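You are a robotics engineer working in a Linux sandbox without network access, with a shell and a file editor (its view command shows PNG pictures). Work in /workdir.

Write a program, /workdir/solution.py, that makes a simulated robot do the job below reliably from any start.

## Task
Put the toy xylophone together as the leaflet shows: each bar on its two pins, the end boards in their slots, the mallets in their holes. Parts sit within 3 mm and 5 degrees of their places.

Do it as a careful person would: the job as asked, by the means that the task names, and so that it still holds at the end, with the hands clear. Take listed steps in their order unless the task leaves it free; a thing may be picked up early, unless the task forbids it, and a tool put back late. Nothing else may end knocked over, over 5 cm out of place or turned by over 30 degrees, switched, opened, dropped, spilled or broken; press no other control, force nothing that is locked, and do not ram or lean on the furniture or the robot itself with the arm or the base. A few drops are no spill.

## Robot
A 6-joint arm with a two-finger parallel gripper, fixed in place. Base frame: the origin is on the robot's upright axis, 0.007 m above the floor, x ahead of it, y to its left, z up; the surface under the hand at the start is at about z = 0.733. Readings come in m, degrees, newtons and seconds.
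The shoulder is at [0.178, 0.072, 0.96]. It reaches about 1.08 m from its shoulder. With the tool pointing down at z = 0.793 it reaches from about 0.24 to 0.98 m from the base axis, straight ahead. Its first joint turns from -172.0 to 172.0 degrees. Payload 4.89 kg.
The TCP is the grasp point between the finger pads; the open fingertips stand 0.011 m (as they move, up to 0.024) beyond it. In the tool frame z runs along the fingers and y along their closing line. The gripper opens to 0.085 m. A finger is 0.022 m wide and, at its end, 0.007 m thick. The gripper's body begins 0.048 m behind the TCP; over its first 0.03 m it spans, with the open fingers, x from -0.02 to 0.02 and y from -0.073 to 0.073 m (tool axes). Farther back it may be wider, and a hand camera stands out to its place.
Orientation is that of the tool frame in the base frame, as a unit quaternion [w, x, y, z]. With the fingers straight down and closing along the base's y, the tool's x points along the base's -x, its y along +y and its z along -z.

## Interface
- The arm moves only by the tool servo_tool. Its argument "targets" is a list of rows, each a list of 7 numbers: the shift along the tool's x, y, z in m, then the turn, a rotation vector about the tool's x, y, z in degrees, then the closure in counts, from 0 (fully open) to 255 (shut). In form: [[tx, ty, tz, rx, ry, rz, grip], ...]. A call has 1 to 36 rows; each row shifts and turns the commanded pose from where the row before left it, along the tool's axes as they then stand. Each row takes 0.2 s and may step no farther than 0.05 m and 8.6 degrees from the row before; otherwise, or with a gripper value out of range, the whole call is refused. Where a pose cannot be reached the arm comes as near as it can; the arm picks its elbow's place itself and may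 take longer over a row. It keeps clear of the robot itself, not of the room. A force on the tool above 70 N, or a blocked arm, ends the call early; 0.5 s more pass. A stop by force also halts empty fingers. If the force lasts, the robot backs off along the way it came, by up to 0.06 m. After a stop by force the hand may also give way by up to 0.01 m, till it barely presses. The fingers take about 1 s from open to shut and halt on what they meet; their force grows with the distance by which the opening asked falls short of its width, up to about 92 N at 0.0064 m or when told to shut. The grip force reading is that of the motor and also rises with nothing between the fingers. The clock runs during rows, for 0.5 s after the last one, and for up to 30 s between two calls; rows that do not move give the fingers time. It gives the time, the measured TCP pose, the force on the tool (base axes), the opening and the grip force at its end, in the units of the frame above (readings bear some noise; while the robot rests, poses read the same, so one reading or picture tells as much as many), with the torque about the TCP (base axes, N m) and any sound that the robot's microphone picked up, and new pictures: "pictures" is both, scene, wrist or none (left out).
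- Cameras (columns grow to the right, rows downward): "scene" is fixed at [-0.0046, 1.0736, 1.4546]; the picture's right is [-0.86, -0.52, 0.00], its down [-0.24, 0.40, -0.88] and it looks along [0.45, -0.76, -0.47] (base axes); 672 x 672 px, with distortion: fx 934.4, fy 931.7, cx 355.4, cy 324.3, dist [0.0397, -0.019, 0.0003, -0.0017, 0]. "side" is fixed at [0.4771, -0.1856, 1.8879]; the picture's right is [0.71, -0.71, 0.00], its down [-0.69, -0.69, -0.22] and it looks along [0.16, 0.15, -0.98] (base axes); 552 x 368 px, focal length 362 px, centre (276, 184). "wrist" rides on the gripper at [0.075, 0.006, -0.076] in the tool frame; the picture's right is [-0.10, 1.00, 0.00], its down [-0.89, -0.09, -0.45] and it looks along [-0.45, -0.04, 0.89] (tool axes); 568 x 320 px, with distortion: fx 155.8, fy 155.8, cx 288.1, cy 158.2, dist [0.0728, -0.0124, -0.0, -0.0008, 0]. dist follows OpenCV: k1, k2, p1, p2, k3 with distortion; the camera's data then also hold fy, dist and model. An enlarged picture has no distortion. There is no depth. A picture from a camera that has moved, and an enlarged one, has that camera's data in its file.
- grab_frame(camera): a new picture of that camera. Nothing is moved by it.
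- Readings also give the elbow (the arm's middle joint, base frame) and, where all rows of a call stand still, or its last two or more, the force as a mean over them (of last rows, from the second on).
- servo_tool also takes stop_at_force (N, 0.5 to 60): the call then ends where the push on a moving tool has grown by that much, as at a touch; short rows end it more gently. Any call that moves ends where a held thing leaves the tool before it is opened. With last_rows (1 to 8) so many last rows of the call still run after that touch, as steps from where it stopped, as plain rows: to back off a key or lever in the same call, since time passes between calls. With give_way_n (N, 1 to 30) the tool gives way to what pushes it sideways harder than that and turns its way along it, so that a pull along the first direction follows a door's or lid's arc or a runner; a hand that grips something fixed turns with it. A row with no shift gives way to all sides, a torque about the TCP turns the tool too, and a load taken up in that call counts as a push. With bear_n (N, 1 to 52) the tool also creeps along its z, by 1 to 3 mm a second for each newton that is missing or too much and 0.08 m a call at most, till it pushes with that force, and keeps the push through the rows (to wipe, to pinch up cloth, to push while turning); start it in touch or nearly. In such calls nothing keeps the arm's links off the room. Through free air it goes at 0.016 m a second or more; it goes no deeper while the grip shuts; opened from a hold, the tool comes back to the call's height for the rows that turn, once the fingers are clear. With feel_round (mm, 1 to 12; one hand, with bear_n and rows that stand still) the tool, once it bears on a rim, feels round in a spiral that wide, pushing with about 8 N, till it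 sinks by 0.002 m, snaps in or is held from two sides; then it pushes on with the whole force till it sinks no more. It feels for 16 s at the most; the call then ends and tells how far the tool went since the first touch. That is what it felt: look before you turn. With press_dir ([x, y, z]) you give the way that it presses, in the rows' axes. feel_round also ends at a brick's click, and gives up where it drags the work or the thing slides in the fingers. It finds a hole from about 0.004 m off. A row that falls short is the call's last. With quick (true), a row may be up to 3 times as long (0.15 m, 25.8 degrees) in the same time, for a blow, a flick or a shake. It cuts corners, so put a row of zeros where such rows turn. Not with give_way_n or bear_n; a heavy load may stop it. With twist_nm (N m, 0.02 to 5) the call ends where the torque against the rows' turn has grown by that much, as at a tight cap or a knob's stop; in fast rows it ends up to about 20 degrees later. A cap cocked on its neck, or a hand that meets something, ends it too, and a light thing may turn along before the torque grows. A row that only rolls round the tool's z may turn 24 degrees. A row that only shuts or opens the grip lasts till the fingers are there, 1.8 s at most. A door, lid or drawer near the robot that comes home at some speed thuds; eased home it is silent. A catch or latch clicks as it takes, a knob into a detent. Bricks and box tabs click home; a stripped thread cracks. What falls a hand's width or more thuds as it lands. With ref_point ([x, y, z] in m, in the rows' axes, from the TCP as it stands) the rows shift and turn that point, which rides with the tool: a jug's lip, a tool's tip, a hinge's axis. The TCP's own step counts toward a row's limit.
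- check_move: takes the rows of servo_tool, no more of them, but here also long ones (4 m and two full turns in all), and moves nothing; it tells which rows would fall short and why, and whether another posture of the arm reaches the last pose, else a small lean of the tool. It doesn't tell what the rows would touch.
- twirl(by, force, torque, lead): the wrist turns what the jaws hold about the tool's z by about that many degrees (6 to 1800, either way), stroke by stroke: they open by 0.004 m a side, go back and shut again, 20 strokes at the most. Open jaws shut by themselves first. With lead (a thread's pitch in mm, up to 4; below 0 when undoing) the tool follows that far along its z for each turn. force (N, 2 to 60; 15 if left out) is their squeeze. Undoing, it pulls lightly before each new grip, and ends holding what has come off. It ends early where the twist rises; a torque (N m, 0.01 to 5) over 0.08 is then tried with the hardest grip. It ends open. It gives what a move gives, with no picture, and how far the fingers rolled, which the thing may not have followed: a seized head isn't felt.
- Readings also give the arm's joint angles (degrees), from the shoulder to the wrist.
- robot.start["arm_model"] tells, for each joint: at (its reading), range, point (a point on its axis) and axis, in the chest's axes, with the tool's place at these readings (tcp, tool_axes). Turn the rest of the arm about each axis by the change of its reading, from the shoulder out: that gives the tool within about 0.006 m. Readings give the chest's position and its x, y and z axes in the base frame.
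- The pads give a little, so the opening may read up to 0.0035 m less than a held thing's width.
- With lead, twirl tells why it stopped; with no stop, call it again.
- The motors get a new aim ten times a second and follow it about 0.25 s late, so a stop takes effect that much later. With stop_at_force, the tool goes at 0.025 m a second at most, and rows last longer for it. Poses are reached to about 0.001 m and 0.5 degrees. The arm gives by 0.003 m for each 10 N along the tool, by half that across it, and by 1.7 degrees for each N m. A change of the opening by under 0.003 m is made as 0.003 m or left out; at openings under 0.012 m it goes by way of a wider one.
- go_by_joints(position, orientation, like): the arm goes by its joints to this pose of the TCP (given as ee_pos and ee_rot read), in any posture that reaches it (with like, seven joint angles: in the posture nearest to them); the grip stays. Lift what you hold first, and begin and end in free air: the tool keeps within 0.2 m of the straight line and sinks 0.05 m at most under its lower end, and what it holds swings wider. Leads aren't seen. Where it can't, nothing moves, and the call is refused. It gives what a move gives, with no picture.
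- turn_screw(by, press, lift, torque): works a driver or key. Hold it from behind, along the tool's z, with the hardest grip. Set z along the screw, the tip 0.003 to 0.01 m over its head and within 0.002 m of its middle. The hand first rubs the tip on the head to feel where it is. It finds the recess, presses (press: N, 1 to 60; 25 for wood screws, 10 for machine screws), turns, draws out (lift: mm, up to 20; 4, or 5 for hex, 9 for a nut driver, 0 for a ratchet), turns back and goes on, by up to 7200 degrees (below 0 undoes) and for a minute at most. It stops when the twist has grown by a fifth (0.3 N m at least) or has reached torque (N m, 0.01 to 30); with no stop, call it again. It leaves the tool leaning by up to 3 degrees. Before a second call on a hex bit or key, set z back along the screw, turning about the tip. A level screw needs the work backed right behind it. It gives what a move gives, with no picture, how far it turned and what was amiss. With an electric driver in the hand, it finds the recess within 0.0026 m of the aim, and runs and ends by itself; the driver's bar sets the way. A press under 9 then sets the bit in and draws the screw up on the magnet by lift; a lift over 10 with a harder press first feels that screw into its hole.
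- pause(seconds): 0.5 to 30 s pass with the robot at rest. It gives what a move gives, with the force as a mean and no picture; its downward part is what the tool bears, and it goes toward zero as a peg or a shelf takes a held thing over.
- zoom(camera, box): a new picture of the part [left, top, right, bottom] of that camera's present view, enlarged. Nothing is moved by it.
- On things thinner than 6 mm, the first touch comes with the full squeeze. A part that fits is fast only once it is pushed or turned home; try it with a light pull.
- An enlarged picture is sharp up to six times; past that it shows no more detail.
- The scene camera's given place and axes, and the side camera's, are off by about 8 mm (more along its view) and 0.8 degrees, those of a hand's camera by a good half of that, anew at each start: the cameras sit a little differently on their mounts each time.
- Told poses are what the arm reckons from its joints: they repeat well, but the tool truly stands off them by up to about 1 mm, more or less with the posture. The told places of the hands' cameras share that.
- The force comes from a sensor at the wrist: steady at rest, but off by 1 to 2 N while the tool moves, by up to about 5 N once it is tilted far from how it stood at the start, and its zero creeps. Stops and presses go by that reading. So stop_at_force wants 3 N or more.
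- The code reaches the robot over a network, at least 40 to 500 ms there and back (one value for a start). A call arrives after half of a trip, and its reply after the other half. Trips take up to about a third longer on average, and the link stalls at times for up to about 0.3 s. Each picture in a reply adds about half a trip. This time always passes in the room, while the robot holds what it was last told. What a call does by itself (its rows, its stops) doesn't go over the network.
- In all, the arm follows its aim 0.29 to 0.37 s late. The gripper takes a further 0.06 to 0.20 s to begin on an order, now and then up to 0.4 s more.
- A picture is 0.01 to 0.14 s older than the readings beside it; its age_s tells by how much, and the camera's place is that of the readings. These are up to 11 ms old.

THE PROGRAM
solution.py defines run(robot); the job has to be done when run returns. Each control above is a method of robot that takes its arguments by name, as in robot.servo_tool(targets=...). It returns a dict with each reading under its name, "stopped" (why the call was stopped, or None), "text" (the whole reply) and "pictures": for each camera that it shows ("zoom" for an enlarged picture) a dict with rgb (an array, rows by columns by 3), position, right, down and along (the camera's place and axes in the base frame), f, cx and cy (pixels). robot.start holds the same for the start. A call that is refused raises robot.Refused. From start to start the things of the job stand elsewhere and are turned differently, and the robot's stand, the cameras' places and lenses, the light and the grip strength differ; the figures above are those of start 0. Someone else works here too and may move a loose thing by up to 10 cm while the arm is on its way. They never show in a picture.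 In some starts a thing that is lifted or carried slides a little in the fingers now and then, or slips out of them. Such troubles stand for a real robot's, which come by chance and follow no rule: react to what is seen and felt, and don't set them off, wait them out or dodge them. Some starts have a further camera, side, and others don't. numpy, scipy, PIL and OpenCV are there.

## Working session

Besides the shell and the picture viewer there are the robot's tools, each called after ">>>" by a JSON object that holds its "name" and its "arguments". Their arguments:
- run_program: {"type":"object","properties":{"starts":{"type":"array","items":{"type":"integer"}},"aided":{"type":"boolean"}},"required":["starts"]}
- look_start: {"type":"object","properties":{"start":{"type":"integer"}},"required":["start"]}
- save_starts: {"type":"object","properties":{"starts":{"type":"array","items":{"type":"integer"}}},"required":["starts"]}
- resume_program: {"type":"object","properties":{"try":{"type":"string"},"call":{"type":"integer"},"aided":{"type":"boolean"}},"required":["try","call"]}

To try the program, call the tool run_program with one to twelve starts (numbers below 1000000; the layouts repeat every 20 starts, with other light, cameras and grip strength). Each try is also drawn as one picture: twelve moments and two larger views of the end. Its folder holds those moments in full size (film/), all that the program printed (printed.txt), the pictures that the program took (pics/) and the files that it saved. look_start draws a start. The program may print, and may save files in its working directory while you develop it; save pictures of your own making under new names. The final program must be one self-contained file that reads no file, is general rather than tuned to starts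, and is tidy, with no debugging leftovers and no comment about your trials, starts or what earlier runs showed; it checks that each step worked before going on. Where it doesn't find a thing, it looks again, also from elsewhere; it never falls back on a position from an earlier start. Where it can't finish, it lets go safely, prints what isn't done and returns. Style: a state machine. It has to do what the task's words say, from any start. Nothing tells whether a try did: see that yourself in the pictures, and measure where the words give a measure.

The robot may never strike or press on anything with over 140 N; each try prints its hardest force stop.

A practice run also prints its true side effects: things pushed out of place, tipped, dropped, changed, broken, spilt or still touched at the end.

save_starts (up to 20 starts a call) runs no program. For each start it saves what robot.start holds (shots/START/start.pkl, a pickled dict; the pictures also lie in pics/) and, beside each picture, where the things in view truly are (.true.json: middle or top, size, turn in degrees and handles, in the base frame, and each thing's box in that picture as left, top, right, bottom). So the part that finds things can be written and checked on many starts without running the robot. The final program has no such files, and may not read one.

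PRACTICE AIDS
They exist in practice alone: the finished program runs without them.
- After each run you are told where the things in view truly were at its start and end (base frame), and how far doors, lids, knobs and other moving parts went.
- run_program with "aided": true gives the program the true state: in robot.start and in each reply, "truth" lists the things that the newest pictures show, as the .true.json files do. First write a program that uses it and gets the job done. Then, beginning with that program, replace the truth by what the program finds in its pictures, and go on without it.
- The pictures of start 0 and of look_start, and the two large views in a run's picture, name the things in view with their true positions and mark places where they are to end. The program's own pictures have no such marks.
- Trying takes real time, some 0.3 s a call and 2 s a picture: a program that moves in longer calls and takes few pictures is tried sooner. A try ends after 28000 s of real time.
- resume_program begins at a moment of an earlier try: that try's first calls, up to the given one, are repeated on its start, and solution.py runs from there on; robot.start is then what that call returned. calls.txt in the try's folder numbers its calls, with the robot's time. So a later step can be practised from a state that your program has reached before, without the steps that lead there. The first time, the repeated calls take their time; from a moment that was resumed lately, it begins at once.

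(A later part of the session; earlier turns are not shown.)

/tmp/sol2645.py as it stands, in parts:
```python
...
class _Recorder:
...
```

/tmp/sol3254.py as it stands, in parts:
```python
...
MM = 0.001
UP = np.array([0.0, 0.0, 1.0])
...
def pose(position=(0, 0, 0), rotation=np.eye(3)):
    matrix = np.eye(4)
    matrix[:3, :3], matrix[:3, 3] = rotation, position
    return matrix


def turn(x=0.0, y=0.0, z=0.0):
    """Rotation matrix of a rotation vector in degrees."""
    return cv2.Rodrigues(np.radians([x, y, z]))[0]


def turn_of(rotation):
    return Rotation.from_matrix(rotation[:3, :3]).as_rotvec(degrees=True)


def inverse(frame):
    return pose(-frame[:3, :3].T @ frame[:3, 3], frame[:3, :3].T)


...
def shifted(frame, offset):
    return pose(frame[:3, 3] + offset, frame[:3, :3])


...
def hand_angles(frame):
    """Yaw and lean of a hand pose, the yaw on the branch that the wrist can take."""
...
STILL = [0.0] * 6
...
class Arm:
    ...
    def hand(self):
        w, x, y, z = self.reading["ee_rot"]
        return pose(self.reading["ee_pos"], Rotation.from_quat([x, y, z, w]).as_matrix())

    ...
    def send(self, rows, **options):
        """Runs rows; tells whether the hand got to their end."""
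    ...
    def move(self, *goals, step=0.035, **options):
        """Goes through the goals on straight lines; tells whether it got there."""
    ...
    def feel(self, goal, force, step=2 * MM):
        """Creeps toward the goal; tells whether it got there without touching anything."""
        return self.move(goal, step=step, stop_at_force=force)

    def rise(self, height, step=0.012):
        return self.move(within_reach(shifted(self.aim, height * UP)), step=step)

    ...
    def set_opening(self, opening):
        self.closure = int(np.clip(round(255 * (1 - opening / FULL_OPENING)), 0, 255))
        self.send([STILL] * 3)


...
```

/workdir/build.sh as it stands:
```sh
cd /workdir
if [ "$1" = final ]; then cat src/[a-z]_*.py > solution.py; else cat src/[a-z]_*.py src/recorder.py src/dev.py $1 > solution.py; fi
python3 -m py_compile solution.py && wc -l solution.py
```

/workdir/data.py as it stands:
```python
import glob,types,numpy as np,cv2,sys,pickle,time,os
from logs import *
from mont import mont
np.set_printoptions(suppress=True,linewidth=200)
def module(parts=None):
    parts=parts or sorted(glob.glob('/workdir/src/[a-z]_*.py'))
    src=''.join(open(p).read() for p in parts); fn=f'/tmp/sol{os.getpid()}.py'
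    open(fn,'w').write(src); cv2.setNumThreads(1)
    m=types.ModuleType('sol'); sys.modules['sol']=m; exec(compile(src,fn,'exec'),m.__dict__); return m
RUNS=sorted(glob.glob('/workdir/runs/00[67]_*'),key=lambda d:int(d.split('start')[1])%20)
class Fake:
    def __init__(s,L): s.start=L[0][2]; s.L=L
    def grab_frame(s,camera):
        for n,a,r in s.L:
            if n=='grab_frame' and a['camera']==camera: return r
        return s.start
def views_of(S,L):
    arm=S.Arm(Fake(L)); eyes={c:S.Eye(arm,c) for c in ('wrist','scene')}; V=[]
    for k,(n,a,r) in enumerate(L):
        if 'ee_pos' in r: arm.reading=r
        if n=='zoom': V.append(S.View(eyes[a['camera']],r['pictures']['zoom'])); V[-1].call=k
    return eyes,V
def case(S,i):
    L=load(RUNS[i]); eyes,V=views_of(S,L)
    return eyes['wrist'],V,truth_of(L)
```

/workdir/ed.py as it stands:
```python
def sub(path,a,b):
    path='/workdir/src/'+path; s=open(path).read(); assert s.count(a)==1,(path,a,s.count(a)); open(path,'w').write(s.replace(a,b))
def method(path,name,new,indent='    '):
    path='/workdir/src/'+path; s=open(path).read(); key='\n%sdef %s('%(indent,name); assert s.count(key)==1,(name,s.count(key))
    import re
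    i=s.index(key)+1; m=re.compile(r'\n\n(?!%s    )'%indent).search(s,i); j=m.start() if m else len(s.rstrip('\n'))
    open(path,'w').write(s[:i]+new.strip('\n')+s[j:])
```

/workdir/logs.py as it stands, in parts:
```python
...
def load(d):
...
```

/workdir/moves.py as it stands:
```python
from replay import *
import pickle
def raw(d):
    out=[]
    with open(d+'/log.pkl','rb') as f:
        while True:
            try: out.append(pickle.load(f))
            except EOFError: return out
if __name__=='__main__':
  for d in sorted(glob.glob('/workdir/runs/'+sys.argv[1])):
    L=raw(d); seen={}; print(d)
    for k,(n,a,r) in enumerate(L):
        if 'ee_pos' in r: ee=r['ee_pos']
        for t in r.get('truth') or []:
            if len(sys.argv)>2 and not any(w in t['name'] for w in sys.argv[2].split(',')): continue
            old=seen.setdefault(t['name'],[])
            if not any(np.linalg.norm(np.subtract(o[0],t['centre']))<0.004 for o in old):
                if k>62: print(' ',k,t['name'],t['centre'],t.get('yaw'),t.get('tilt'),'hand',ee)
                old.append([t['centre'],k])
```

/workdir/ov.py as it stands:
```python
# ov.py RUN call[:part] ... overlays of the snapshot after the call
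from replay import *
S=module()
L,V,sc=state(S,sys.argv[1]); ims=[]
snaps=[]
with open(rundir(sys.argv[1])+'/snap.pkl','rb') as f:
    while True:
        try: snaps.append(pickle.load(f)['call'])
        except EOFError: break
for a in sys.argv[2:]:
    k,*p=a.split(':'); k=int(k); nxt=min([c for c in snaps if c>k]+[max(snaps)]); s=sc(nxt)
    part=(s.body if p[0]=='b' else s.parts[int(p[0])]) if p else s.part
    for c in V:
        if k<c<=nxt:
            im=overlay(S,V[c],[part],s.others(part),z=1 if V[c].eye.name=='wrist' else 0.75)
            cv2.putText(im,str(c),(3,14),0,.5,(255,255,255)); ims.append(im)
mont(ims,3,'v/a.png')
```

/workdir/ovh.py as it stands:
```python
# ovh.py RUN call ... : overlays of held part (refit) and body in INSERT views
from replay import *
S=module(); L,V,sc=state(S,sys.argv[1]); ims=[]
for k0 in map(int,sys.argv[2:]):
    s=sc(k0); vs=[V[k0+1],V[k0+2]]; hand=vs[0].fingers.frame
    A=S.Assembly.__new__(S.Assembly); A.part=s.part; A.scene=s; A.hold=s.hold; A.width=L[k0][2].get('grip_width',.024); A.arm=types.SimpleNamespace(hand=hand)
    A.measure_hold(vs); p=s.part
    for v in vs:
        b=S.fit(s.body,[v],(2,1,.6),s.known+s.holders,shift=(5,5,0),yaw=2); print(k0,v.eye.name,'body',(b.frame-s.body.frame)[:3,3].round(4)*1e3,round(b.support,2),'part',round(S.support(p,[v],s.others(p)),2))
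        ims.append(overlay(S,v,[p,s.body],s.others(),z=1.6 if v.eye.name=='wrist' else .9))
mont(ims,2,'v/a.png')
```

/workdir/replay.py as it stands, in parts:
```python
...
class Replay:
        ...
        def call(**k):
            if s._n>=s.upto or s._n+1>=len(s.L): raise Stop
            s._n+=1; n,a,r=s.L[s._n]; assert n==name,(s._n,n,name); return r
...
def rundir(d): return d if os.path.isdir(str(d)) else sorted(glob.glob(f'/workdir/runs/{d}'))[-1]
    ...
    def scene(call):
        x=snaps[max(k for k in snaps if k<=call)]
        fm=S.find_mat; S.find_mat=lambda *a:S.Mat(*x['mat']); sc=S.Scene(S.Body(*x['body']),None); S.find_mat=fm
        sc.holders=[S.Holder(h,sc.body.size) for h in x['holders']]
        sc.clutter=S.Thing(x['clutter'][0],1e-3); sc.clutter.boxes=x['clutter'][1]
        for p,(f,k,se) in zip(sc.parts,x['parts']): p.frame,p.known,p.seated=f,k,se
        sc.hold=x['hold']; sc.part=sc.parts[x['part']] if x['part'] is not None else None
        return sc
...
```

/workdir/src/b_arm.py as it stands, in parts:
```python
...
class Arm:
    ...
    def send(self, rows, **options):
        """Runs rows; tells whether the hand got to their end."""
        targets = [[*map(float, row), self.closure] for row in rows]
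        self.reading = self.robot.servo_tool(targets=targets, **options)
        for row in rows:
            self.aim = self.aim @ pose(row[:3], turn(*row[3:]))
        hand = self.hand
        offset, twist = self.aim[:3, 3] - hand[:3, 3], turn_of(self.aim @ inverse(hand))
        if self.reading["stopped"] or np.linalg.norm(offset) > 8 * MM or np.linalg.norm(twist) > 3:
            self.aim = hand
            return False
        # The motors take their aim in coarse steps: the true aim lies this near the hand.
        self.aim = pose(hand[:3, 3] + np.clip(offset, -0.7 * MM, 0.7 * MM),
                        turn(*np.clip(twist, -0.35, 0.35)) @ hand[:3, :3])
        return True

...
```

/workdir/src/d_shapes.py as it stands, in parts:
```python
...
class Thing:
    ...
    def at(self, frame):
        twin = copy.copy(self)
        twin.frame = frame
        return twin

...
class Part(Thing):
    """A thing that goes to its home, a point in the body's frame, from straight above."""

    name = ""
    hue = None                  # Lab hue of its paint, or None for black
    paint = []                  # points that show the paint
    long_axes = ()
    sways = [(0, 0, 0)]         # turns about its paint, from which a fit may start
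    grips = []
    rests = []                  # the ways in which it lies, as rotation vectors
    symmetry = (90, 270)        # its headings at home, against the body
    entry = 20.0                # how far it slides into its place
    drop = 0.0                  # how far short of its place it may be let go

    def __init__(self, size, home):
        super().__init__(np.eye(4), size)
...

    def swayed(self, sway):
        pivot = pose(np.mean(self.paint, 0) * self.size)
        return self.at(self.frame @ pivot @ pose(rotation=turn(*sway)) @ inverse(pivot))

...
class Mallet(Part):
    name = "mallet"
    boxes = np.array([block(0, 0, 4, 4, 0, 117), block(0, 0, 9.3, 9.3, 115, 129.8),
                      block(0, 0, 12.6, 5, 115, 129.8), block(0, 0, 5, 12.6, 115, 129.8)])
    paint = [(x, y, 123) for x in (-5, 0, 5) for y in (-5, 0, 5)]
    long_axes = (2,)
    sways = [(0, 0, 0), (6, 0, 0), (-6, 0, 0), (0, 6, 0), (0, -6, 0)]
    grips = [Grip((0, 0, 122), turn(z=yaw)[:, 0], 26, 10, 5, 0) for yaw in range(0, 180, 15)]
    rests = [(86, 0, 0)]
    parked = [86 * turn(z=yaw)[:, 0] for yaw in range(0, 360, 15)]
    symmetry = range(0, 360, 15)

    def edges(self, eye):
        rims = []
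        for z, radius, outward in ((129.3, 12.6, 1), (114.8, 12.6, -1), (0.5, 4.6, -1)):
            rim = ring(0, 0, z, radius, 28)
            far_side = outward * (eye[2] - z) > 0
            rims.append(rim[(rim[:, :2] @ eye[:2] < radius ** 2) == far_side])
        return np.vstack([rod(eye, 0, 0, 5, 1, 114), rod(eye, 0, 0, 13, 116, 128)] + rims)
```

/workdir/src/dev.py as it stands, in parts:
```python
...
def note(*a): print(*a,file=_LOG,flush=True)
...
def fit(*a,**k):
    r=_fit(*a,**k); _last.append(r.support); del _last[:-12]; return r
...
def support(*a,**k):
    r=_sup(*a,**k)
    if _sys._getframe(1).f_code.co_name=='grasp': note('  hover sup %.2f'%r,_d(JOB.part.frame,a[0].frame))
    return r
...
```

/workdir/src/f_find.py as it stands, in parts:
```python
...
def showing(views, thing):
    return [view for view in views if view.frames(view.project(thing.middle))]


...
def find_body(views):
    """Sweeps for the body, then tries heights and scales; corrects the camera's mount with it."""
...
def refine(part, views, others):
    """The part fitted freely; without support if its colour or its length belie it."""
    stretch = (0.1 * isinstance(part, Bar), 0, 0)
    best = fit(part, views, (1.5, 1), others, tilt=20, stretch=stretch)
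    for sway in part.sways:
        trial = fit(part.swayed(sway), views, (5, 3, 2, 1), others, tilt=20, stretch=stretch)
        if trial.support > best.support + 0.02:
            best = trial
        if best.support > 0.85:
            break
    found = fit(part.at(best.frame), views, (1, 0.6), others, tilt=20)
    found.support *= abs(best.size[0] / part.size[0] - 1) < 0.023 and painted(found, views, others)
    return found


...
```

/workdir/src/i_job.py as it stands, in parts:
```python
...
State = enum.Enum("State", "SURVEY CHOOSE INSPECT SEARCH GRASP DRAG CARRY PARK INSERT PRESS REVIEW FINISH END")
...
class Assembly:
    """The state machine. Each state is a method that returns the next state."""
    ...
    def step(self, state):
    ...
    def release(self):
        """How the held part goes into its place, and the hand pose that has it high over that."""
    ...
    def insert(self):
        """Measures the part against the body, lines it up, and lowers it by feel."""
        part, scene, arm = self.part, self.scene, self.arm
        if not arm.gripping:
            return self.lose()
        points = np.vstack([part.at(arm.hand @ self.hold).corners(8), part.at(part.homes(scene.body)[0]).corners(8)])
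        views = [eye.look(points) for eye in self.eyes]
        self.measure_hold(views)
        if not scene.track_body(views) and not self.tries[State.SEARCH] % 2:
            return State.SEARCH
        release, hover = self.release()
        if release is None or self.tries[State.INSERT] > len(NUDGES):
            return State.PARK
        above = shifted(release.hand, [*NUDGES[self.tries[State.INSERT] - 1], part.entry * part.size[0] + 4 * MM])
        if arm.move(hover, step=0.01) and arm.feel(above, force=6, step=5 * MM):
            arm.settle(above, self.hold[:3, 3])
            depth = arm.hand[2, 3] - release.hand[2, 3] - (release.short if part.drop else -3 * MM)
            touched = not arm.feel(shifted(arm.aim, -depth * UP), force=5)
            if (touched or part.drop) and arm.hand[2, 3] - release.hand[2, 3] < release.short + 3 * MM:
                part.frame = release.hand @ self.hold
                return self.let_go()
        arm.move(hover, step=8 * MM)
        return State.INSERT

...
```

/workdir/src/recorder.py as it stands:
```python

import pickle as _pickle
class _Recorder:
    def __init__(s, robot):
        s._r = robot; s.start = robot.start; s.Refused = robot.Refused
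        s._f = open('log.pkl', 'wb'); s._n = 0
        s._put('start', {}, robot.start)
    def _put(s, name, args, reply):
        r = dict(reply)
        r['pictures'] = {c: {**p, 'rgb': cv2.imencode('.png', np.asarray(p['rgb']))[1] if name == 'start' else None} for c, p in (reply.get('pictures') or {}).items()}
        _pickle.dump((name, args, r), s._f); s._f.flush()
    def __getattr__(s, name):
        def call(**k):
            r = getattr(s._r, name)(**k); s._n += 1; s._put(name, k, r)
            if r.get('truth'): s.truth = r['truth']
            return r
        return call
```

```bash
cd /workdir && python3 an.py '010*' 330
```

```text
010_start4  503 t=1107 real=1106
   teal bar call 178 INSP,GRA,INSP,GRA,CAR,SEA,INSP,GRA,CAR,INSE,INSP | hover0.35; SEND False stopped in row 8: the held thing left the tool; the commanded pose is now the; find teal bar 1.00 [965.4 187.5 747.9] tilt 3
   purple bar call 271  | hold [-0.  1. -6.] 7deg [0.91, 0.99]
   pink bar call 299  | hold [ 0. -0. -3.] 1deg [0.96, 1.0]
   end board call 327  | hold [-0.  0.  0.] 1deg [0.74, 0.83]
   mallet call 381 INSP,GRA,CAR,INSE,INSP,GRA,CAR,INSE,INSP,GRA,CAR,INSE,INSP | track mallet  s0.88 m5.5/5.3; track mallet  s0.91 m6.1/5.8
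   mallet call 453 INSP,GRA,CAR,INSE,INSE,INSE,INSP | 
010_start5  465 t=946 real=934
   green bar call 153 INSP,GRA,INSP,SEA,INSP,GRA,CAR,INSE,INSP | hover0.00; track green F s0.00 m262.1/8.7; find green bar 0.85 [ 713.8 -315.2  763.9] tilt 4
   mallet call 382 INSP,GRA,CAR,INSE,INSP,GRA,CAR,INSE,INSP | track mallet  s0.95 m4.6/5.2
010_start6  472 t=958 real=999
   yellow bar call 116 INSP,GRA,INSP,SEA,INSP,GRA,CAR,INSE,INSP | hover0.00; track yellow F s0.30 m256.1/31.8; find yellow bar 0.99 [561.8 127.1 765.3] tilt 3
   purple bar call 257  | hold [ 0. -0. -3.] 3deg [0.97, 1.0]
   end board call 311 INSP,GRA,CAR,INSE,INSE,INSP | hold [ -0.   0. -21.] 2deg [0.93, 0.26]; touch5@9; hold [-0.  0. -5.] 3deg [0.88, 0.98]
   mallet call 412 INSP,GRA,CAR,INSE,INSE,INSE,INSE,INSE,INSP | hold [-1. -0.  0.] 1deg [0.41, 0.89]; touch5@22; hold [-0. -0.  0.] 0deg [0.45, 0.93]; touch5@22; hold [-0. -0.  0.] 0deg [0.42, 0.91]; touch5@22; hold [-0. -0. -0.] 0deg [0.47, 0.92]; touch5@20; hold [ 2. -0.  0.] 1deg [0.59, 0.97]
010_start7  425 t=915 real=948
   orange bar call 87  | hold [ 0. -1.  1.] 1deg [1.0, 0.62]
   teal bar call 168  | hold [ 0.  0. -4.] 1deg [0.96, 0.97]
   end board call 309  | hold [ 1. -0. -7.] 1deg [0.92, 0.92]
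   mallet call 369 INSP,GRA,CAR,INSE,INSP,SEA,INSP,SEA,INSP,GRA,DRA,FIN | track mallet F s0.42 m0.1/0.0; find mallet 0.70 [771.6 -20.  810.7] tilt 103; track mallet F s0.72 m123.9/76.9; find mallet 0.70 [ 852.  -305.4  763.7] tilt 92; track mallet  s0.59 m241.3/88.2
010_start8  437 t=887 real=925
   mallet call 336 INSP,GRA,CAR,INSE,INSE,INSE,INSP | 
   mallet call 382 INSP,GRA,CAR,INSE,INSP,GRA,CAR,INSE,INSP | track mallet  s0.94 m2.6/1.9
010_start9  673 t=1405 real=1335
   call 1  |   camera True 0.12 [-2.4  2.3 -4.5] [-0.3  1.  -0.2]
   red bar call 61 INSP,GRA,INSP,SEA,INSP,GRA,INSP,GRA,CAR,INSE,INSE,INSP | track red  s0.73 m332.7/75.2; hover0.49; track red F s0.57 m332.7/75.2; track mallet  s0.67 m201.6/0.4; find red bar 1.00 [1030.1    3.8  750.9] tilt 6; track red  s0.65 m332.5/75.2; hover0.48; track red  s0.64 m332.5/75.1; hover0.53; hold [ 1.  0. -2.] 0deg [0.71, 0.52]; touch5@19; hold [-0.  0. -1.] 0deg [0.75, 0.56]; track re
   orange bar call 138 INSP,GRA,INSP,GRA,INSP,GRA,INSP,GRA,INSP,SEA,INSP,SEA,INSP,GRA,CAR,INSE,INSE,INSP | track orange  s0.62 m324.8/71.8; hover0.34; track orange  s0.62 m324.8/71.8; hover0.37; track orange  s0.63 m325.3/71.5; hover0.36; track orange  s0.59 m327.0/70.9; hover0.30; track orange F s0.58 m327.0/70.9; find orange bar 1.00 [1023.3  225.7  749.1] tilt 5; track orange F s0.53 m331.5/70.8; find orange bar 1.00 [1022.8  225.
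   yellow bar call 256 INSP,GRA,INSP,SEA,INSP,GRA,CAR,INSE,INSP | hover0.09; track yellow F s0.09 m172.1/13.4; find yellow bar 0.93 [748.1 252.5 759.9] tilt 1; track yellow  s0.63 m0.8/0.3
   green bar call 310 INSP,GRA,CAR,SEA,INSP,GRA,INSP,GRA,CAR,INSE,INSP | SEND False stopped in row 8: the held thing left the tool; the commanded pose is now the; find green bar 1.00 [ 870.6 -411.9  759. ] tilt 9; hover0.50; track green  s0.63 m0.9/0.2
   teal bar call 377  | track teal  s0.63 m374.6/86.3; hover0.69; track teal  s0.69 m0.7/1.2
   blue bar call 406  | track blue  s0.74 m200.9/20.9; hold [ 1. -1. -1.] 1deg [0.95, 0.69]; track blue  s0.64 m0.8/0.4
   purple bar call 436  | track purple  s0.71 m270.8/53.8; hover0.73; hold [ 1.  1. -4.] 0deg [0.78, 1.0]; track purple  s0.69 m0.8/0.5
   pink bar call 464 INSP,GRA,INSP,GRA,INSP,GRA,CAR,INSE,INSP | hover0.41; track pink  s0.65 m250.8/88.8; hover0.29; hover0.25; hold [ 1. -1. -1.] 1deg [0.7, 1.0]; track pink  s0.74 m0.8/0.6
   end board call 516  | track end  s0.72 m205.2/5.3; track end  s0.71 m1.0/0.6
   mallet call 568 INSP,GRA,CAR,INSE,INSE,INSE,INSP,GRA,CAR,INSE,INSP | track mallet  s0.83 m5.0/4.9
   mallet call 630 INSP,GRA,CAR,INSE,INSE,INSP | hold [-1.  1. -4.] 0deg [0.97, 0.78]; bodyT 1.1 s0.63; track mallet  s0.78 m2.1/0.4
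   mallet call 668 REV | bodyT 1.1 s0.58
010_start10  441 t=921 real=936
   pink bar call 268  | hold [-0.  0. -4.] 0deg [1.0, 1.0]
   mallet call 382 INSP,GRA,CAR,INSE,INSP,GRA,CAR,INSE,INSP | hold [-1. -0. -3.] 0deg [0.98, 0.91]; track mallet  s0.93 m3.2/3.0
010_start11  403 t=856 real=901
   red bar call 61  | track red  s0.72 m557.4/5.7; hold [ 1. -0. -8.] 9deg [0.98, 1.0]
   mallet call 393 REV |   review ['0.96', '0.98', '0.99', '0.85', '0.80', '0.88', '0.95', '0.93', '0.79', '0.91', '0.51', '0.92']
   mallet call 398 INSP | 
```

```bash
cd /workdir && awk '/INSPECT mallet call 381/{n++} n>=1' runs/010_start4/dev.txt | grep -v "body\|grasp\|hover\|CARRY" | cut -c1-110 | head -64; cat > tr.py <<'E'
# tr.py RUN name k0 k1 : truth of a thing per call
from moves import *
L=raw(rundir(sys.argv[1]))
for k in range(int(sys.argv[3]),int(sys.argv[4])+1):
    n,a,r=L[k]
    if 'ee_pos' in r: ee=r['ee_pos']; print(k,r['time_s'],ee,'w%.1f'%(r['grip_width']*1e3),r['force'],r['ft_torque'],end=' ')
    else: print(k,n,a.get('camera'),end=' ')
    T=[t for t in r.get('truth') or [] if sys.argv[2] in t['name']]
    if T: t=min(T,key=lambda t:np.linalg.norm(np.subtract(t['centre'],ee)[:2])); print(t['centre'],t.get('yaw'),t.get('tilt'))
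    else: print()
E
python3 tr.py 010_start4 mallet 393 406
```

```text
== INSPECT mallet call 381 t=846 real=857
  track mallet True [ 2.6 -8.5  9.5] [  0.7   0.4 -11.2] sup 0.85 misfit 183.8 0.2 tilt 0.2
== GRASP mallet call 385 t=855 real=866
  settle [0.1 0.3 0.1]
  release short 0.0 ang [-13.7  -0.1   0. ]
== INSERT mallet call 394 t=879 real=886
  hold [-0.6 -0.2 -0.2] [-0.5  0.1  0. ] ['0.95', '0.83'] open 27.3/27.8
  release short 0.0 ang [-13.7  -0.1  -0.5]
  settle [ 0.2 -0.4 -0.7]
  TOUCH 5 [ 0.  -0.1  3.7] [-0.1, -0.2, -0.1] stopped in row 17: the force on the tool changed by as much 
== INSPECT mallet call 404 t=898 real=904
  track mallet True [ 1.2 -1.2  0.8] [-1.6 -5.1 10.3] sup 0.88 misfit 5.5 5.3 tilt 5.3
== GRASP mallet call 409 t=905 real=911
  settle [-0.2 -0.3  0.8]
  release short 0.0 ang [-13.8   5.3  -1.3]
== INSERT mallet call 418 t=927 real=931
  hold [ 0.1  0.9 -0.8] [0. 0. 0.] ['0.98', '0.84'] open 27.5/27.8
  release short 0.0 ang [-13.7   5.3  -1.3]
  settle [-0.1  0.2  0.6]
  TOUCH 5 [ 0.4 -0.1  2.5] [-0.1, -0.4, 0.1] stopped in row 16: the force on the tool changed by as much 
== INSPECT mallet call 426 t=943 real=948
  track mallet True [ 0.9 -0.6  0.5] [-4.6 -3.6 15.5] sup 0.91 misfit 6.1 5.8 tilt 5.8
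== GRASP mallet call 431 t=950 real=955
  settle [0.1 0.1 0.5]
  release short 0.0 ang [-13.7   5.5  -1.3]
== INSERT mallet call 440 t=972 real=974
  hold [-0.1  0.1 -0.5] [-0.4  0.   0. ] ['0.97', '0.82'] open 27.5/27.8
  release short 0.0 ang [-13.6   5.7  -1.7]
  settle [ 0.  -0.5 -0.1]
  TOUCH 5 [-0.5 -0.1  2.8] [0.2, -0.4, 0.3] stopped in row 16: the force on the tool changed by as much 
== INSPECT mallet call 448 t=989 real=991
  track mallet True [ 0.5 -0.5  0.1] [-0.   0.1  2.5] sup 0.88 misfit 0.5 0.1 tilt 0.1
== CHOOSE mallet call 453 t=996 real=998
== INSPECT mallet call 453 t=996 real=998
  track mallet True [-0.5 -0.3 -1.2] [-0.2  0.1  4.9] sup 0.91 misfit 479.1 0.1 tilt 0.1
== GRASP mallet call 457 t=1005 real=1006
  settle [-0.  -0.5  0.5]
  release short 0.0 ang [-13.8   0.   -0. ]
== INSERT mallet call 467 t=1032 real=1027
  hold [-1.3 -0.6 -0.7] [-0.2  0.  -0. ] ['0.90', '0.82'] open 27.5/27.8
  release short 0.0 ang [-13.8  -0.1  -0.1]
  settle [ 0.4 -0.  -0.6]
== INSERT mallet call 476 t=1052 real=1047
  hold [-0.5 -0.1 -0.5] [-0.1 -0.1 -0. ] ['0.92', '0.75'] open 27.5/27.8
  release short 0.0 ang [-13.8  -0.1  -0.3]
  settle [-0.3 -0.1  0.9]
== INSERT mallet call 484 t=1072 real=1069
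  hold [-0.4 -0.3  0.7] [-0.1  0.5 -0. ] ['0.82', '0.80'] open 27.5/27.8
  release short 0.0 ang [-13.8  -0.5   0. ]
  settle [-0.1 -0.   0.7]
  TOUCH 5 [-0.2 -0.7  1.9] [-0.4, -0.1, 0.6] stopped in row 16: the force on the tool changed by as much 
== INSPECT mallet call 493 t=1092 real=1091
  track mallet True [ 0.5 -0.2  0.4] [ 0.1 -0.1 -2.5] sup 0.95 misfit 0.6 0.1 tilt 0.1
== CHOOSE mallet call 498 t=1099 real=1098
== REVIEW mallet call 498 t=1099 real=1098
  review ['0.96', '1.00', '0.96', '0.86', '0.79', '0.93', '0.97', '0.98', '0.79', '0.99', '0.88', '0.85']
== CHOOSE mallet call 503 t=1107 real=1106
== FINISH mallet call 503 t=1107 real=1106
393 875.0 [0.8187, -0.0591, 1.0703] w27.3 [-0.2, -0.9, -0.2] [0.11, -0.04, 0.03] [0.818, -0.058, 0.998] -5.0 1
394 878.9 [0.8185, -0.0593, 1.0084] w27.3 [0.3, -0.2, -0.6] [0.03, 0.03, 0.04] [0.818, -0.058, 0.936] -5.0 1
395 zoom wrist [0.818, -0.058, 0.936] -5.0 1
396 zoom scene [0.818, -0.058, 0.936] -5.0 1
397 881.3 [0.8178, -0.0585, 1.0085] w27.3 [-0.1, -0.5, -0.5] [0.06, -0.02, 0.03] [0.817, -0.058, 0.936] -5.0 0
398 886.0 [0.8178, -0.0586, 0.9288] w27.3 [-0.4, -0.1, -0.3] [0.0, -0.05, 0.05] [0.818, -0.058, 0.857] -5.0 0
399 887.4 [0.8178, -0.0586, 0.9288] w27.3 [-0.3, 0.1, -0.4] [-0.04, -0.04, 0.04] [0.818, -0.058, 0.857] -5.0 0
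400 888.8 [0.8192, -0.0586, 0.9288] w27.3 [-0.8, 0.0, -0.3] [0.0, -0.12, 0.02] [0.819, -0.058, 0.857] -5.0 0
401 890.2 [0.8184, -0.0578, 0.9286] w27.3 [-0.6, -0.2, -0.5] [0.04, -0.09, 0.03] [0.818, -0.057, 0.857] -5.0 0
402 894.3 [0.8186, -0.0577, 0.9027] w27.3 [-0.1, -0.2, -0.1] [0.02, -0.03, 0.04] [0.818, -0.057, 0.83] -5.0 0
403 895.9 [0.8186, -0.0577, 0.9027] w34.8 [-0.3, -0.1, -0.3] [-0.01, -0.05, 0.03] [0.824, -0.057, 0.831] -5.0 5
404 898.0 [0.8186, -0.0576, 0.9473] w34.8 [-0.4, -0.5, -0.6] [0.06, -0.06, 0.01] [0.824, -0.057, 0.831] -5.0 5
405 901.5 [0.8266, -0.1224, 1.0305] w34.8 [-0.7, -0.5, 0.0] [0.05, -0.1, -0.01] [0.824, -0.057, 0.831] -5.0 5
406 zoom wrist [0.824, -0.057, 0.831] -5.0 5
```

```bash
cd /workdir && cat > t17.py <<'E'
from moves import *
S=module()
from scipy.spatial.transform import Rotation as R
for d in sorted(glob.glob('runs/01[0]*')+glob.glob('runs/009_start[23]')):
    L=raw(d); last=None
    for k,(n,a,r) in enumerate(L):
        if n!='servo_tool': continue
        if last is not None and .02<last['grip_width']<.03 and r['grip_width']>last['grip_width']+.004:
            def T(r):
                T=[t for t in r.get('truth') or [] if 'mallet' in t['name'] and np.linalg.norm(np.subtract(t['centre'],r['ee_pos'])[:2])<.02]
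                return T[0] if T else None
            t0,t1,t2=T(last),T(r),T(L[k+1][2])
            if t0 and t1 and t2:
                w,x,y,z=r['ee_rot']; M=R.from_quat([x,y,z,w]).as_matrix()
                print(d[5:],k,'tilt',t0['tilt'],t1['tilt'],t2['tilt'],'move(tool)',(np.subtract(t2['centre'],t0['centre'])@M*1e3).round(),'F',last['force'],'grip',last['grasp_force'])
        last=r
E
python3 t17.py
```

```text
009_start2 367 tilt 0 0 0 move(tool) [0. 0. 0.] F [0.6, 0.5, 0.0] grip 26.3
009_start2 393 tilt 0 0 0 move(tool) [0. 0. 0.] F [0.5, 0.4, -0.4] grip 26.5
009_start3 371 tilt 0 1 1 move(tool) [-0. -1. -0.] F [-0.9, 0.3, 0.5] grip 32.2
009_start3 398 tilt 0 0 0 move(tool) [0. 0. 0.] F [0.3, 0.9, 0.8] grip 32.0
010_start10 376 tilt 0 0 0 move(tool) [ 1. -0. -0.] F [0.9, 0.3, 1.5] grip 31.3
010_start10 406 tilt 0 3 3 move(tool) [ 4. -2. -0.] F [1.3, -0.4, 0.3] grip 32.4
010_start10 430 tilt 0 0 1 move(tool) [1. 0. 0.] F [0.9, 0.0, 0.8] grip 31.4
010_start11 359 tilt 0 2 2 move(tool) [-1.  0.  0.] F [-0.6, -0.1, 0.5] grip 19.5
010_start11 387 tilt 0 2 1 move(tool) [-0. -1.  0.] F [-0.2, -0.3, 0.4] grip 19.9
010_start4 403 tilt 0 5 5 move(tool) [-6.  1. -1.] F [-0.1, -0.2, -0.1] grip 28.1
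010_start4 425 tilt 0 4 6 move(tool) [-7. -2.  2.] F [-0.1, -0.4, 0.1] grip 30.9
010_start4 447 tilt 0 0 0 move(tool) [0. 0. 1.] F [0.2, -0.4, 0.3] grip 30.0
010_start4 492 tilt 0 1 0 move(tool) [-0.  0.  1.] F [-0.4, -0.1, 0.6] grip 30.9
010_start5 402 tilt 0 5 5 move(tool) [-5.  1.  0.] F [0.9, -1.0, 0.7] grip 33.8
010_start5 427 tilt 0 0 0 move(tool) [0. 0. 1.] F [1.0, -1.3, 1.7] grip 33.7
010_start5 454 tilt 0 0 0 move(tool) [-0. -0.  1.] F [0.8, -0.2, 1.6] grip 35.0
010_start6 406 tilt 0 0 0 move(tool) [0. 0. 0.] F [-0.7, -0.4, 0.1] grip 34.5
010_start6 461 tilt 1 0 0 move(tool) [ 0. -2. -0.] F [-0.6, 0.0, 1.1] grip 37.3
010_start7 363 tilt 0 0 0 move(tool) [-0. -1. -0.] F [-0.2, 0.7, 0.9] grip 22.3
010_start7 390 tilt 0 7 7 move(tool) [-8. -2. -0.] F [0.0, 0.6, 1.2] grip 23.0
010_start8 376 tilt 1 0 0 move(tool) [0. 1. 0.] F [-0.5, 0.7, 0.2] grip 20.2
010_start8 404 tilt 0 2 2 move(tool) [ 1. -2. -0.] F [-0.1, 0.6, -0.2] grip 17.0
010_start8 426 tilt 0 0 1 move(tool) [ 1. -0.  0.] F [-0.4, 0.6, 0.0] grip 17.0
010_start9 601 tilt 1 5 5 move(tool) [-5.  2.  0.] F [0.6, 0.1, -0.1] grip 32.4
010_start9 624 tilt 0 1 0 move(tool) [0. 0. 0.] F [0.6, -0.6, 0.0] grip 33.3
010_start9 662 tilt 0 0 0 move(tool) [-0. -1.  0.] F [0.9, -0.4, 0.0] grip 33.9
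```

```bash
cd /workdir && cat > src/exp1.py <<'E'

import random
def _truth(job):
    T=[t for t in job.robot.truth if 'mallet' in t['name']]
    t=min(T,key=lambda t:np.linalg.norm(np.subtract(t['centre'],job.arm.hand[:3,3])[:2])); return t
def _release(job,tag):
    arm,w=job.arm,job.width; v=random.choice('ABCDEF'); t0=_truth(job)
    if v=='B': arm.rise(1*MM)
    if v=='C': arm.rise(2.5*MM)
    if v=='F': arm.rise(-1*MM)
    if v in 'DE': arm.set_opening(w-1*MM)
    if v=='E': arm.set_opening(w+2.2*MM)
    arm.set_opening(w+7*MM); arm.send([STILL]*3)
    t=_truth(job)
    note('REL',v,tag,t0['tilt'],t['tilt'],*(np.subtract(t['centre'],t0['centre'])@arm.hand[:3,:3]*1e3).round()[:2])
    return t['tilt']
def _let_go(job):
    arm=job.arm; tilt=_release(job,'full 0'); base=arm.hand; foot=pose(job.hold[:3,3])
    while tilt<1 and job.count<90:
        job.count+=1
        arm.move(base); arm.set_opening(job.width-5.5*MM); p=random.choice((0,0.5,-0.5))
        g=base@foot@pose(rotation=turn(y=p))@inverse(foot)
        arm.move(shifted(base,5*MM*UP),shifted(g,5*MM*UP),step=3*MM); arm.feel(shifted(g,-4*MM*UP),force=5)
        tilt=_release(job,'light %.2f'%turn_of(inverse(base)@arm.hand)[1])
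        if job.count%12==0: break
    job.hold=None; arm.rise(0.045); return State.INSPECT
Assembly.let_go=_let_go
def run(robot):
    job=Assembly(_Recorder(robot)); job.count=0; job.step(State.SURVEY)
    while job.count<90 and job.arm.reading['time_s']<1300:
        job.part=job.scene.parts[random.choice((10,11))]; job.tries.clear()
        s=job.step(State.INSPECT); job.part.seated=False
        s=State.GRASP if s is State.CHOOSE else s
        while s not in (State.CHOOSE,State.FINISH): s=job.step(s)
        if s is State.FINISH: break
E
python3 - <<'E'
from ed import *
sub('i_job.py','else -3 * MM)','else -5 * MM)')
sub('i_job.py','''            if (touched or part.drop) and arm.hand[2, 3] - release.hand[2, 3] < release.short + 3 * MM:''','''            if (touched or part.drop) and abs(arm.hand[2, 3] - release.hand[2, 3] - release.short) < 3 * MM:''')
sub('d_shapes.py','''    sways = [(0, 0, 0)]         # turns about its paint, from which a fit may start''','''    sways = [(0, 0, 0)]         # where fits start: turns about x and y, and the pivot's height''')
sub('d_shapes.py','''    sways = [(0, 0, 0), (6, 0, 0), (-6, 0, 0), (0, 6, 0), (0, -6, 0)]''','''    sways = [(0, 0, 0)] + [turn(z=yaw) @ (5.5, 0, pivot) for pivot in (9, 122) for yaw in range(0, 360, 45)]''')
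sub('d_shapes.py','''    def swayed(self, sway):
        pivot = pose(np.mean(self.paint, 0) * self.size)
        return self.at(self.frame @ pivot @ pose(rotation=turn(*sway)) @ inverse(pivot))''','''    def swayed(self, x, y, height):
        pivot = pose(height * self.size * UP)
        return self.at(self.frame @ pivot @ pose(rotation=turn(x, y)) @ inverse(pivot))''')
sub('f_find.py','swayed(sway)','swayed(*sway)')
E
bash build.sh src/exp1.py
```

```text
1554 solution.py
```

>>> {"name": "run_program", "arguments": {"starts": [4,5,8], "aided": true}}

```text
start 4: the program ran to its end; ended at 1428 s after 718 calls; force stops 0; side effects: none; picture: runs/011_start4/film.png
truly, at the start (base frame, m): xylophone body middle [0.745, 0.053, 0.799], turned -89.0 degrees; red xylophone bar middle [0.9, -0.025, 0.76], turned 6.0 degrees; orange xylophone bar middle [0.657, 0.285, 0.76], turned 73.0 degrees; yellow xylophone bar middle [0.825, -0.288, 0.76], turned -103.0 degrees; green xylophone bar middle [0.73, 0.398, 0.76], turned 9.0 degrees; teal xylophone bar middle [0.964, 0.185, 0.75], turned -166.0 degrees; blue xylophone bar middle [0.71, -0.16, 0.76], turned -125.0 degrees; purple xylophone bar middle [0.832, 0.451, 0.76], turned -99.0 degrees; pink xylophone bar middle [0.831, -0.351, 0.757], turned -65.0 degrees; gold end board middle [0.829, 0.318, 0.811], turned -90.0 degrees; toy mallet middle [0.829, 0.393, 0.829], turned 61.0 degrees; gold end board middle [0.878, -0.159, 0.811], turned 85.0 degrees; toy mallet middle [0.871, -0.234, 0.829], turned -13.0 degrees; holding block middle [0.875, -0.191, 0.767], turned -95.0 degrees
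truly, at the end (base frame, m): xylophone body middle [0.745, 0.053, 0.799], turned -89.0 degrees; red xylophone bar middle [0.9, -0.025, 0.76], turned 6.0 degrees; orange xylophone bar middle [0.657, 0.285, 0.76], turned 73.0 degrees; yellow xylophone bar middle [0.825, -0.288, 0.76], turned -103.0 degrees; green xylophone bar middle [0.73, 0.398, 0.76], turned 9.0 degrees; teal xylophone bar middle [0.964, 0.185, 0.75], turned -166.0 degrees; blue xylophone bar middle [0.71, -0.16, 0.76], turned -125.0 degrees; purple xylophone bar middle [0.832, 0.451, 0.76], turned -99.0 degrees; pink xylophone bar middle [0.831, -0.352, 0.757], turned -65.0 degrees; gold end board middle [0.829, 0.318, 0.811], turned -90.0 degrees; toy mallet middle [0.677, -0.06, 0.83], turned 14.0 degrees; gold end board middle [0.878, -0.159, 0.811], turned 85.0 degrees; toy mallet middle [0.82, -0.059, 0.831], turned 173.0 degrees; grey felt board middle [0.773, 0.073, 0.748], turned -88.0 degrees; holding block middle [0.875, -0.191, 0.767], turned -95.0 degrees; holding block middle [0.829, 0.35, 0.767], turned 90.0 degrees

start 5: the program crashed; ended at 111 s after 59 calls; force stops 0; side effects: none; picture: runs/011_start5/film.png
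truly, at the start (base frame, m): xylophone body middle [0.695, 0.014, 0.799], turned -99.0 degrees; red xylophone bar middle [0.704, 0.214, 0.764], turned 94.0 degrees; orange xylophone bar middle [0.63, 0.394, 0.764], turned 44.0 degrees; yellow xylophone bar middle [0.616, -0.346, 0.764], turned -19.0 degrees; green xylophone bar middle [0.673, -0.226, 0.764], turned -108.0 degrees; teal xylophone bar middle [0.815, 0.484, 0.754], turned 101.0 degrees; blue xylophone bar middle [0.71, 0.266, 0.764], turned 83.0 degrees; purple xylophone bar middle [0.705, -0.159, 0.764], turned 88.0 degrees; pink xylophone bar middle [0.965, -0.028, 0.754], turned 169.0 degrees; gold end board middle [0.831, 0.236, 0.809], turned -65.0 degrees; toy mallet middle [0.803, 0.295, 0.825], turned 25.0 degrees; gold end board middle [0.808, -0.238, 0.809], turned -90.0 degrees; toy mallet middle [0.808, -0.173, 0.825], turned 58.0 degrees
truly, at the end (base frame, m): xylophone body middle [0.695, 0.014, 0.799], turned -99.0 degrees; red xylophone bar middle [0.704, 0.214, 0.764], turned 94.0 degrees; orange xylophone bar middle [0.63, 0.394, 0.764], turned 44.0 degrees; yellow xylophone bar middle [0.616, -0.346, 0.764], turned -19.0 degrees; green xylophone bar middle [0.673, -0.226, 0.764], turned -108.0 degrees; teal xylophone bar middle [0.815, 0.484, 0.754], turned 101.0 degrees; blue xylophone bar middle [0.71, 0.266, 0.764], turned 83.0 degrees; purple xylophone bar middle [0.705, -0.159, 0.764], turned 88.0 degrees; pink xylophone bar middle [0.965, -0.028, 0.754], turned 169.0 degrees; gold end board middle [0.831, 0.236, 0.809], turned -65.0 degrees; toy mallet middle [0.803, 0.295, 0.825], turned 25.0 degrees; gold end board middle [0.808, -0.238, 0.809], turned -90.0 degrees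; toy mallet middle [0.808, -0.173, 0.825], turned 58.0 degrees; grey felt board middle [0.742, 0.032, 0.754], turned -92.0 degrees; holding block middle [0.808, -0.21, 0.77], turned 90.0 degrees; holding block middle [0.819, 0.261, 0.77], turned 115.0 degrees
Traceback (most recent call last):
  File "solution.py", line 1550, in run
    job.part=job.scene.parts[random.choice((10,11))]; job.tries.clear()
             ^^^^^^^^^^^^^^^
AttributeError: 'NoneType' object has no attribute 'parts'

start 8: the program ran to its end; ended at 1310 s after 723 calls; force stops 0; side effects: none; picture: runs/011_start8/film.png
truly, at the start (base frame, m): xylophone body middle [0.72, 0.015, 0.795], turned -82.0 degrees; red xylophone bar middle [0.931, -0.104, 0.754], turned -37.0 degrees; orange xylophone bar middle [0.692, 0.326, 0.759], turned -44.0 degrees; yellow xylophone bar middle [0.758, 0.22, 0.759], turned 34.0 degrees; green xylophone bar middle [0.679, -0.473, 0.749], turned -82.0 degrees; teal xylophone bar middle [0.814, 0.38, 0.759], turned 15.0 degrees; blue xylophone bar middle [0.682, -0.196, 0.759], turned 89.0 degrees; purple xylophone bar middle [0.665, -0.299, 0.759], turned -13.0 degrees; pink xylophone bar middle [0.863, 0.061, 0.759], turned -144.0 degrees; gold end board middle [0.835, 0.277, 0.805], turned 96.0 degrees; toy mallet middle [0.842, 0.21, 0.822], turned -143.0 degrees; gold end board middle [0.859, -0.25, 0.805], turned -75.0 degrees; toy mallet middle [0.842, -0.185, 0.822], turned 159.0 degrees
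truly, at the end (base frame, m): xylophone body middle [0.72, 0.015, 0.795], turned -82.0 degrees; red xylophone bar middle [0.931, -0.104, 0.754], turned -37.0 degrees; orange xylophone bar middle [0.692, 0.326, 0.759], turned -44.0 degrees; yellow xylophone bar middle [0.758, 0.22, 0.759], turned 34.0 degrees; green xylophone bar middle [0.679, -0.473, 0.749], turned -82.0 degrees; teal xylophone bar middle [0.814, 0.38, 0.759], turned 15.0 degrees; blue xylophone bar middle [0.682, -0.196, 0.759], turned 89.0 degrees; purple xylophone bar middle [0.665, -0.299, 0.759], turned -13.0 degrees; pink xylophone bar middle [0.863, 0.061, 0.759], turned -144.0 degrees; gold end board middle [0.835, 0.277, 0.805], turned 96.0 degrees; toy mallet middle [0.797, -0.075, 0.823], turned 162.0 degrees; gold end board middle [0.859, -0.25, 0.805], turned -75.0 degrees; toy mallet middle [0.672, -0.094, 0.823], turned -70.0 degrees; holding block middle [0.852, -0.222, 0.765], turned 105.0 degrees; grey felt board middle [0.757, 0.01, 0.748], turned -89.0 degrees
```

```bash
cd /workdir && cat > t18.py <<'E'
import glob,collections,sys
for d in sorted(glob.glob('runs/%s/dev.txt'%sys.argv[1])):
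    R=[l.split()[1:] for l in open(d) if l.startswith('REL')]; print(d)
    for v in sorted({r[0] for r in R}):
        print(' ',v,'full',''.join(r[4] for r in R if r[0]==v and r[1]=='full'),'light',''.join(r[4] for r in R if r[0]==v and r[1]=='light'),[(r[2],r[5],r[6]) for r in R if r[0]==v and int(r[4])>2])
E
python3 t18.py '011*'; cat > t19.py <<'E'
from replay import *
S=module()
for run in sys.argv[1:]:
    L=load(rundir(run))[:62]; eyes,V=views_of(S,L); V=[v for v in V if v.eye.name=='wrist']; W=V[:22]
    b=S.find_body(W); print(run,'%.2f'%b.support,b.size[0].round(6),b.frame[:3,3].round(4))
    views=S.showing(W,b)
    for v in V[22:28]:
        views.append(v); b=S.fit(b,views,(6,4,2,1),scale=.1,mount=1)
    b=S.fit(b,views,(1,.6,.6),scale=.1,mount=1); c=eyes['wrist'].correction
    print('  %.2f'%b.support,b.size[0].round(6),b.frame[:3,3].round(4),(c[:3,3]*1e3).round(1),S.turn_of(c).round(2),[round(S.support(b,[v]),2) for v in views[-9:]])
E
python3 t19.py 011_start5 010_start5 010_start9 010_start6 010_start4
```

```text
runs/011_start4/dev.txt
  A full 0500 light  [('0', '-6.0', '-1.0')]
  B full 350 light 2 [('0', '-2.0', '-3.0'), ('0', '5.0', '-1.0')]
  C full 611550 light 02 [('0', '-7.0', '-1.0'), ('0', '-6.0', '1.0'), ('0', '6.0', '-1.0')]
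  D full  light 3074 [('0.37', '4.0', '-1.0'), ('-0.48', '6.0', '2.0'), ('-0.57', '4.0', '-2.0')]
  E full 0250 light 52 [('0.55', '-5.0', '0.0'), ('0', '-7.0', '-0.0')]
  F full 0056 light 11 [('0', '-5.0', '1.0'), ('0', '6.0', '2.0')]
runs/011_start5/dev.txt
runs/011_start8/dev.txt
  A full 000 light 300000001 [('-0.48', '3.0', '-1.0')]
  B full 0 light 018 [('-0.61', '-8.0', '-2.0')]
  C full 202 light 005075 [('-0.63', '4.0', '-2.0'), ('0.47', '-7.0', '-1.0'), ('-0.63', '5.0', '-1.0')]
  D full 80 light 8 [('0.00', '-8.0', '-2.0'), ('0', '-7.0', '-2.0')]
  E full 07000 light 0730 [('-0.47', '5.0', '2.0'), ('-0.59', '3.0', '1.0'), ('0', '-7.0', '-1.0')]
  F full 0680 light 150 [('0', '-7.0', '2.0'), ('0', '-7.0', '-2.0'), ('-0.49', '-6.0', '1.0')]
011_start5 0.56 0.000989 [0.6994 0.0105 0.721 ]
  0.42 0.000985 [0.6915 0.011  0.7331] [ -1.5  -3.  -13.3] [-0.58  0.15  0.36] [0.96, 0.54, 0.35, 0.29, 0.31, 0.36, 0.48, 0.26, 0.13]
010_start5 0.95 0.000927 [0.6946 0.0184 0.7569]
  0.95 0.000927 [0.6951 0.0148 0.7581] [-4.1  3.3 -6.4] [-0.53  0.22 -0.17] [0.92, 0.98, 0.99, 0.94, 0.96, 0.96, 0.95, 0.91, 0.95]
010_start9 0.94 0.00108 [0.7582 0.0075 0.7525]
  0.88 0.001081 [0.7595 0.0038 0.7529] [-3.2  5.  -1.5] [-0.12  0.45  0.  ] [0.89, 0.62, 0.93, 0.96, 0.67, 0.96, 0.95, 0.77, 0.94]
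010_start6 0.93 0.001067 [ 0.6324 -0.1     0.7611]
  0.94 0.001067 [ 0.6295 -0.1037  0.7582] [-3.3 -3.8  1.3] [-0.14 -0.36 -0.07] [0.97, 0.97, 0.88, 0.96, 0.96, 0.95, 0.96, 0.96, 0.95]
010_start4 0.90 0.001071 [0.7441 0.0505 0.7519]
  0.93 0.001071 [0.7458 0.0519 0.7525] [1.8 0.5 4.5] [-0.3   0.25  0.12] [0.89, 0.96, 0.93, 0.98, 0.97, 0.9, 0.94, 0.96, 0.94]
```

```bash
cd /workdir && grep -h "^REL . light" runs/011*/dev.txt | awk '{print $4,$2,$6,$7}' | sort -n | tr '\n' ';'; cat > t20.py <<'E'
# residual tilt at release (by hold) vs outcome
from moves import *
S=module()
from scipy.spatial.transform import Rotation as R
out=[]
for d in ('runs/011_start4','runs/011_start8'):
    L=raw(d); lines=open(d+'/dev.txt').read().split('\n'); 
    for i,l in enumerate(lines):
        if l.startswith('== INSERT'): k0=int(l.split()[4])
        if l.startswith('  release'): want=np.array(l.split('[')[1][:-1].split(),float)
        if l.startswith('REL') and 'full' in l:
            k=k0+3
            while L[k][2]['grip_width']<L[k0+3][2]['grip_width']+.001: k+=1
            r=L[k][2]; w,x,y,z=r['ee_rot']; H=S.pose(r['ee_pos'],R.from_quat([x,y,z,w]).as_matrix())
            e=-(S.hand_angles(H)-want)[1:]@H[:2,:2]
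            out.append((round(e[0],2),round(e[1],2),round(np.hypot(*want[1:]),1),l.split()[1],l.split()[5],l.split()[6]))
print(); print('; '.join(' '.join(map(str,o)) for o in sorted(out)))
E
python3 t20.py
```

```text
-0.63 A 0 -1.0;-0.63 C 5 4.0;-0.63 C 5 5.0;-0.61 B 8 -8.0;-0.59 E 3 3.0;-0.57 D 4 4.0;-0.52 A 0 0.0;-0.49 F 5 -6.0;-0.48 A 3 3.0;-0.48 B 2 2.0;-0.48 C 0 0.0;-0.48 D 7 6.0;-0.47 E 7 5.0;-0.38 C 0 -1.0;-0.36 A 0 0.0;-0.13 A 1 -1.0;-0.13 F 1 0.0;-0.12 C 0 0.0;0.00 B 0 0.0;0.00 D 0 -0.0;0.00 D 8 -8.0;0.00 E 0 0.0;0.00 E 0 1.0;0.00 F 1 1.0;0.11 B 1 0.0;0.36 A 0 0.0;0.36 A 0 0.0;0.37 D 3 4.0;0.47 C 7 -7.0;0.48 C 2 -1.0;0.49 A 0 0.0;0.49 F 0 0.0;0.49 F 1 1.0;0.50 C 0 0.0;0.55 E 5 -5.0;0.59 E 2 -2.0;0.72 A 0 0.0;
-0.28 0.29 1.4 A 0 1.0; -0.27 0.05 2.1 C 1 0.0; -0.23 0.05 2.4 F 6 6.0; -0.21 -0.35 5.7 B 0 0.0; -0.21 0.15 0.6 F 5 -5.0; -0.18 -0.03 0.4 C 6 -7.0; -0.17 -0.02 2.8 F 0 0.0; -0.17 0.35 5.7 A 0 0.0; -0.15 0.05 5.5 E 7 -7.0; -0.14 -0.13 7.0 E 0 0.0; -0.14 0.22 5.6 C 5 6.0; -0.12 -0.37 0.4 E 0 0.0; -0.12 -0.03 6.1 E 0 0.0; -0.11 0.26 0.7 A 5 -6.0; -0.09 -0.18 6.0 E 0 0.0; -0.08 0.28 5.3 C 0 -0.0; -0.07 -0.38 3.5 C 5 -6.0; -0.06 0.32 5.6 F 8 -7.0; -0.05 0.17 4.6 C 1 -1.0; -0.02 -0.19 5.3 B 5 5.0; -0.0 -0.26 5.2 B 3 -2.0; -0.0 -0.19 6.4 F 6 -7.0; 0.01 -0.05 5.5 A 0 -1.0; 0.04 0.0 5.4 C 2 1.0; 0.09 0.25 3.1 F 0 0.0; 0.1 -0.26 0.4 C 2 1.0; 0.14 -0.14 0.5 D 0 -1.0; 0.14 0.03 0.7 C 0 0.0; 0.18 0.0 6.0 D 8 -7.0; 0.22 -0.05 4.9 E 0 -1.0; 0.22 0.3 0.4 A 0 0.0; 0.23 0.2 6.5 F 0 0.0; 0.25 -0.13 5.7 E 0 -1.0; 0.26 0.01 5.3 E 5 -7.0; 0.26 0.06 5.5 E 2 -3.0; 0.26 0.16 2.4 B 0 0.0; 0.27 -0.21 3.8 A 0 -1.0; 0.3 -0.06 5.6 F 0 -1.0; 0.35 0.24 3.0 A 0 -0.0
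```

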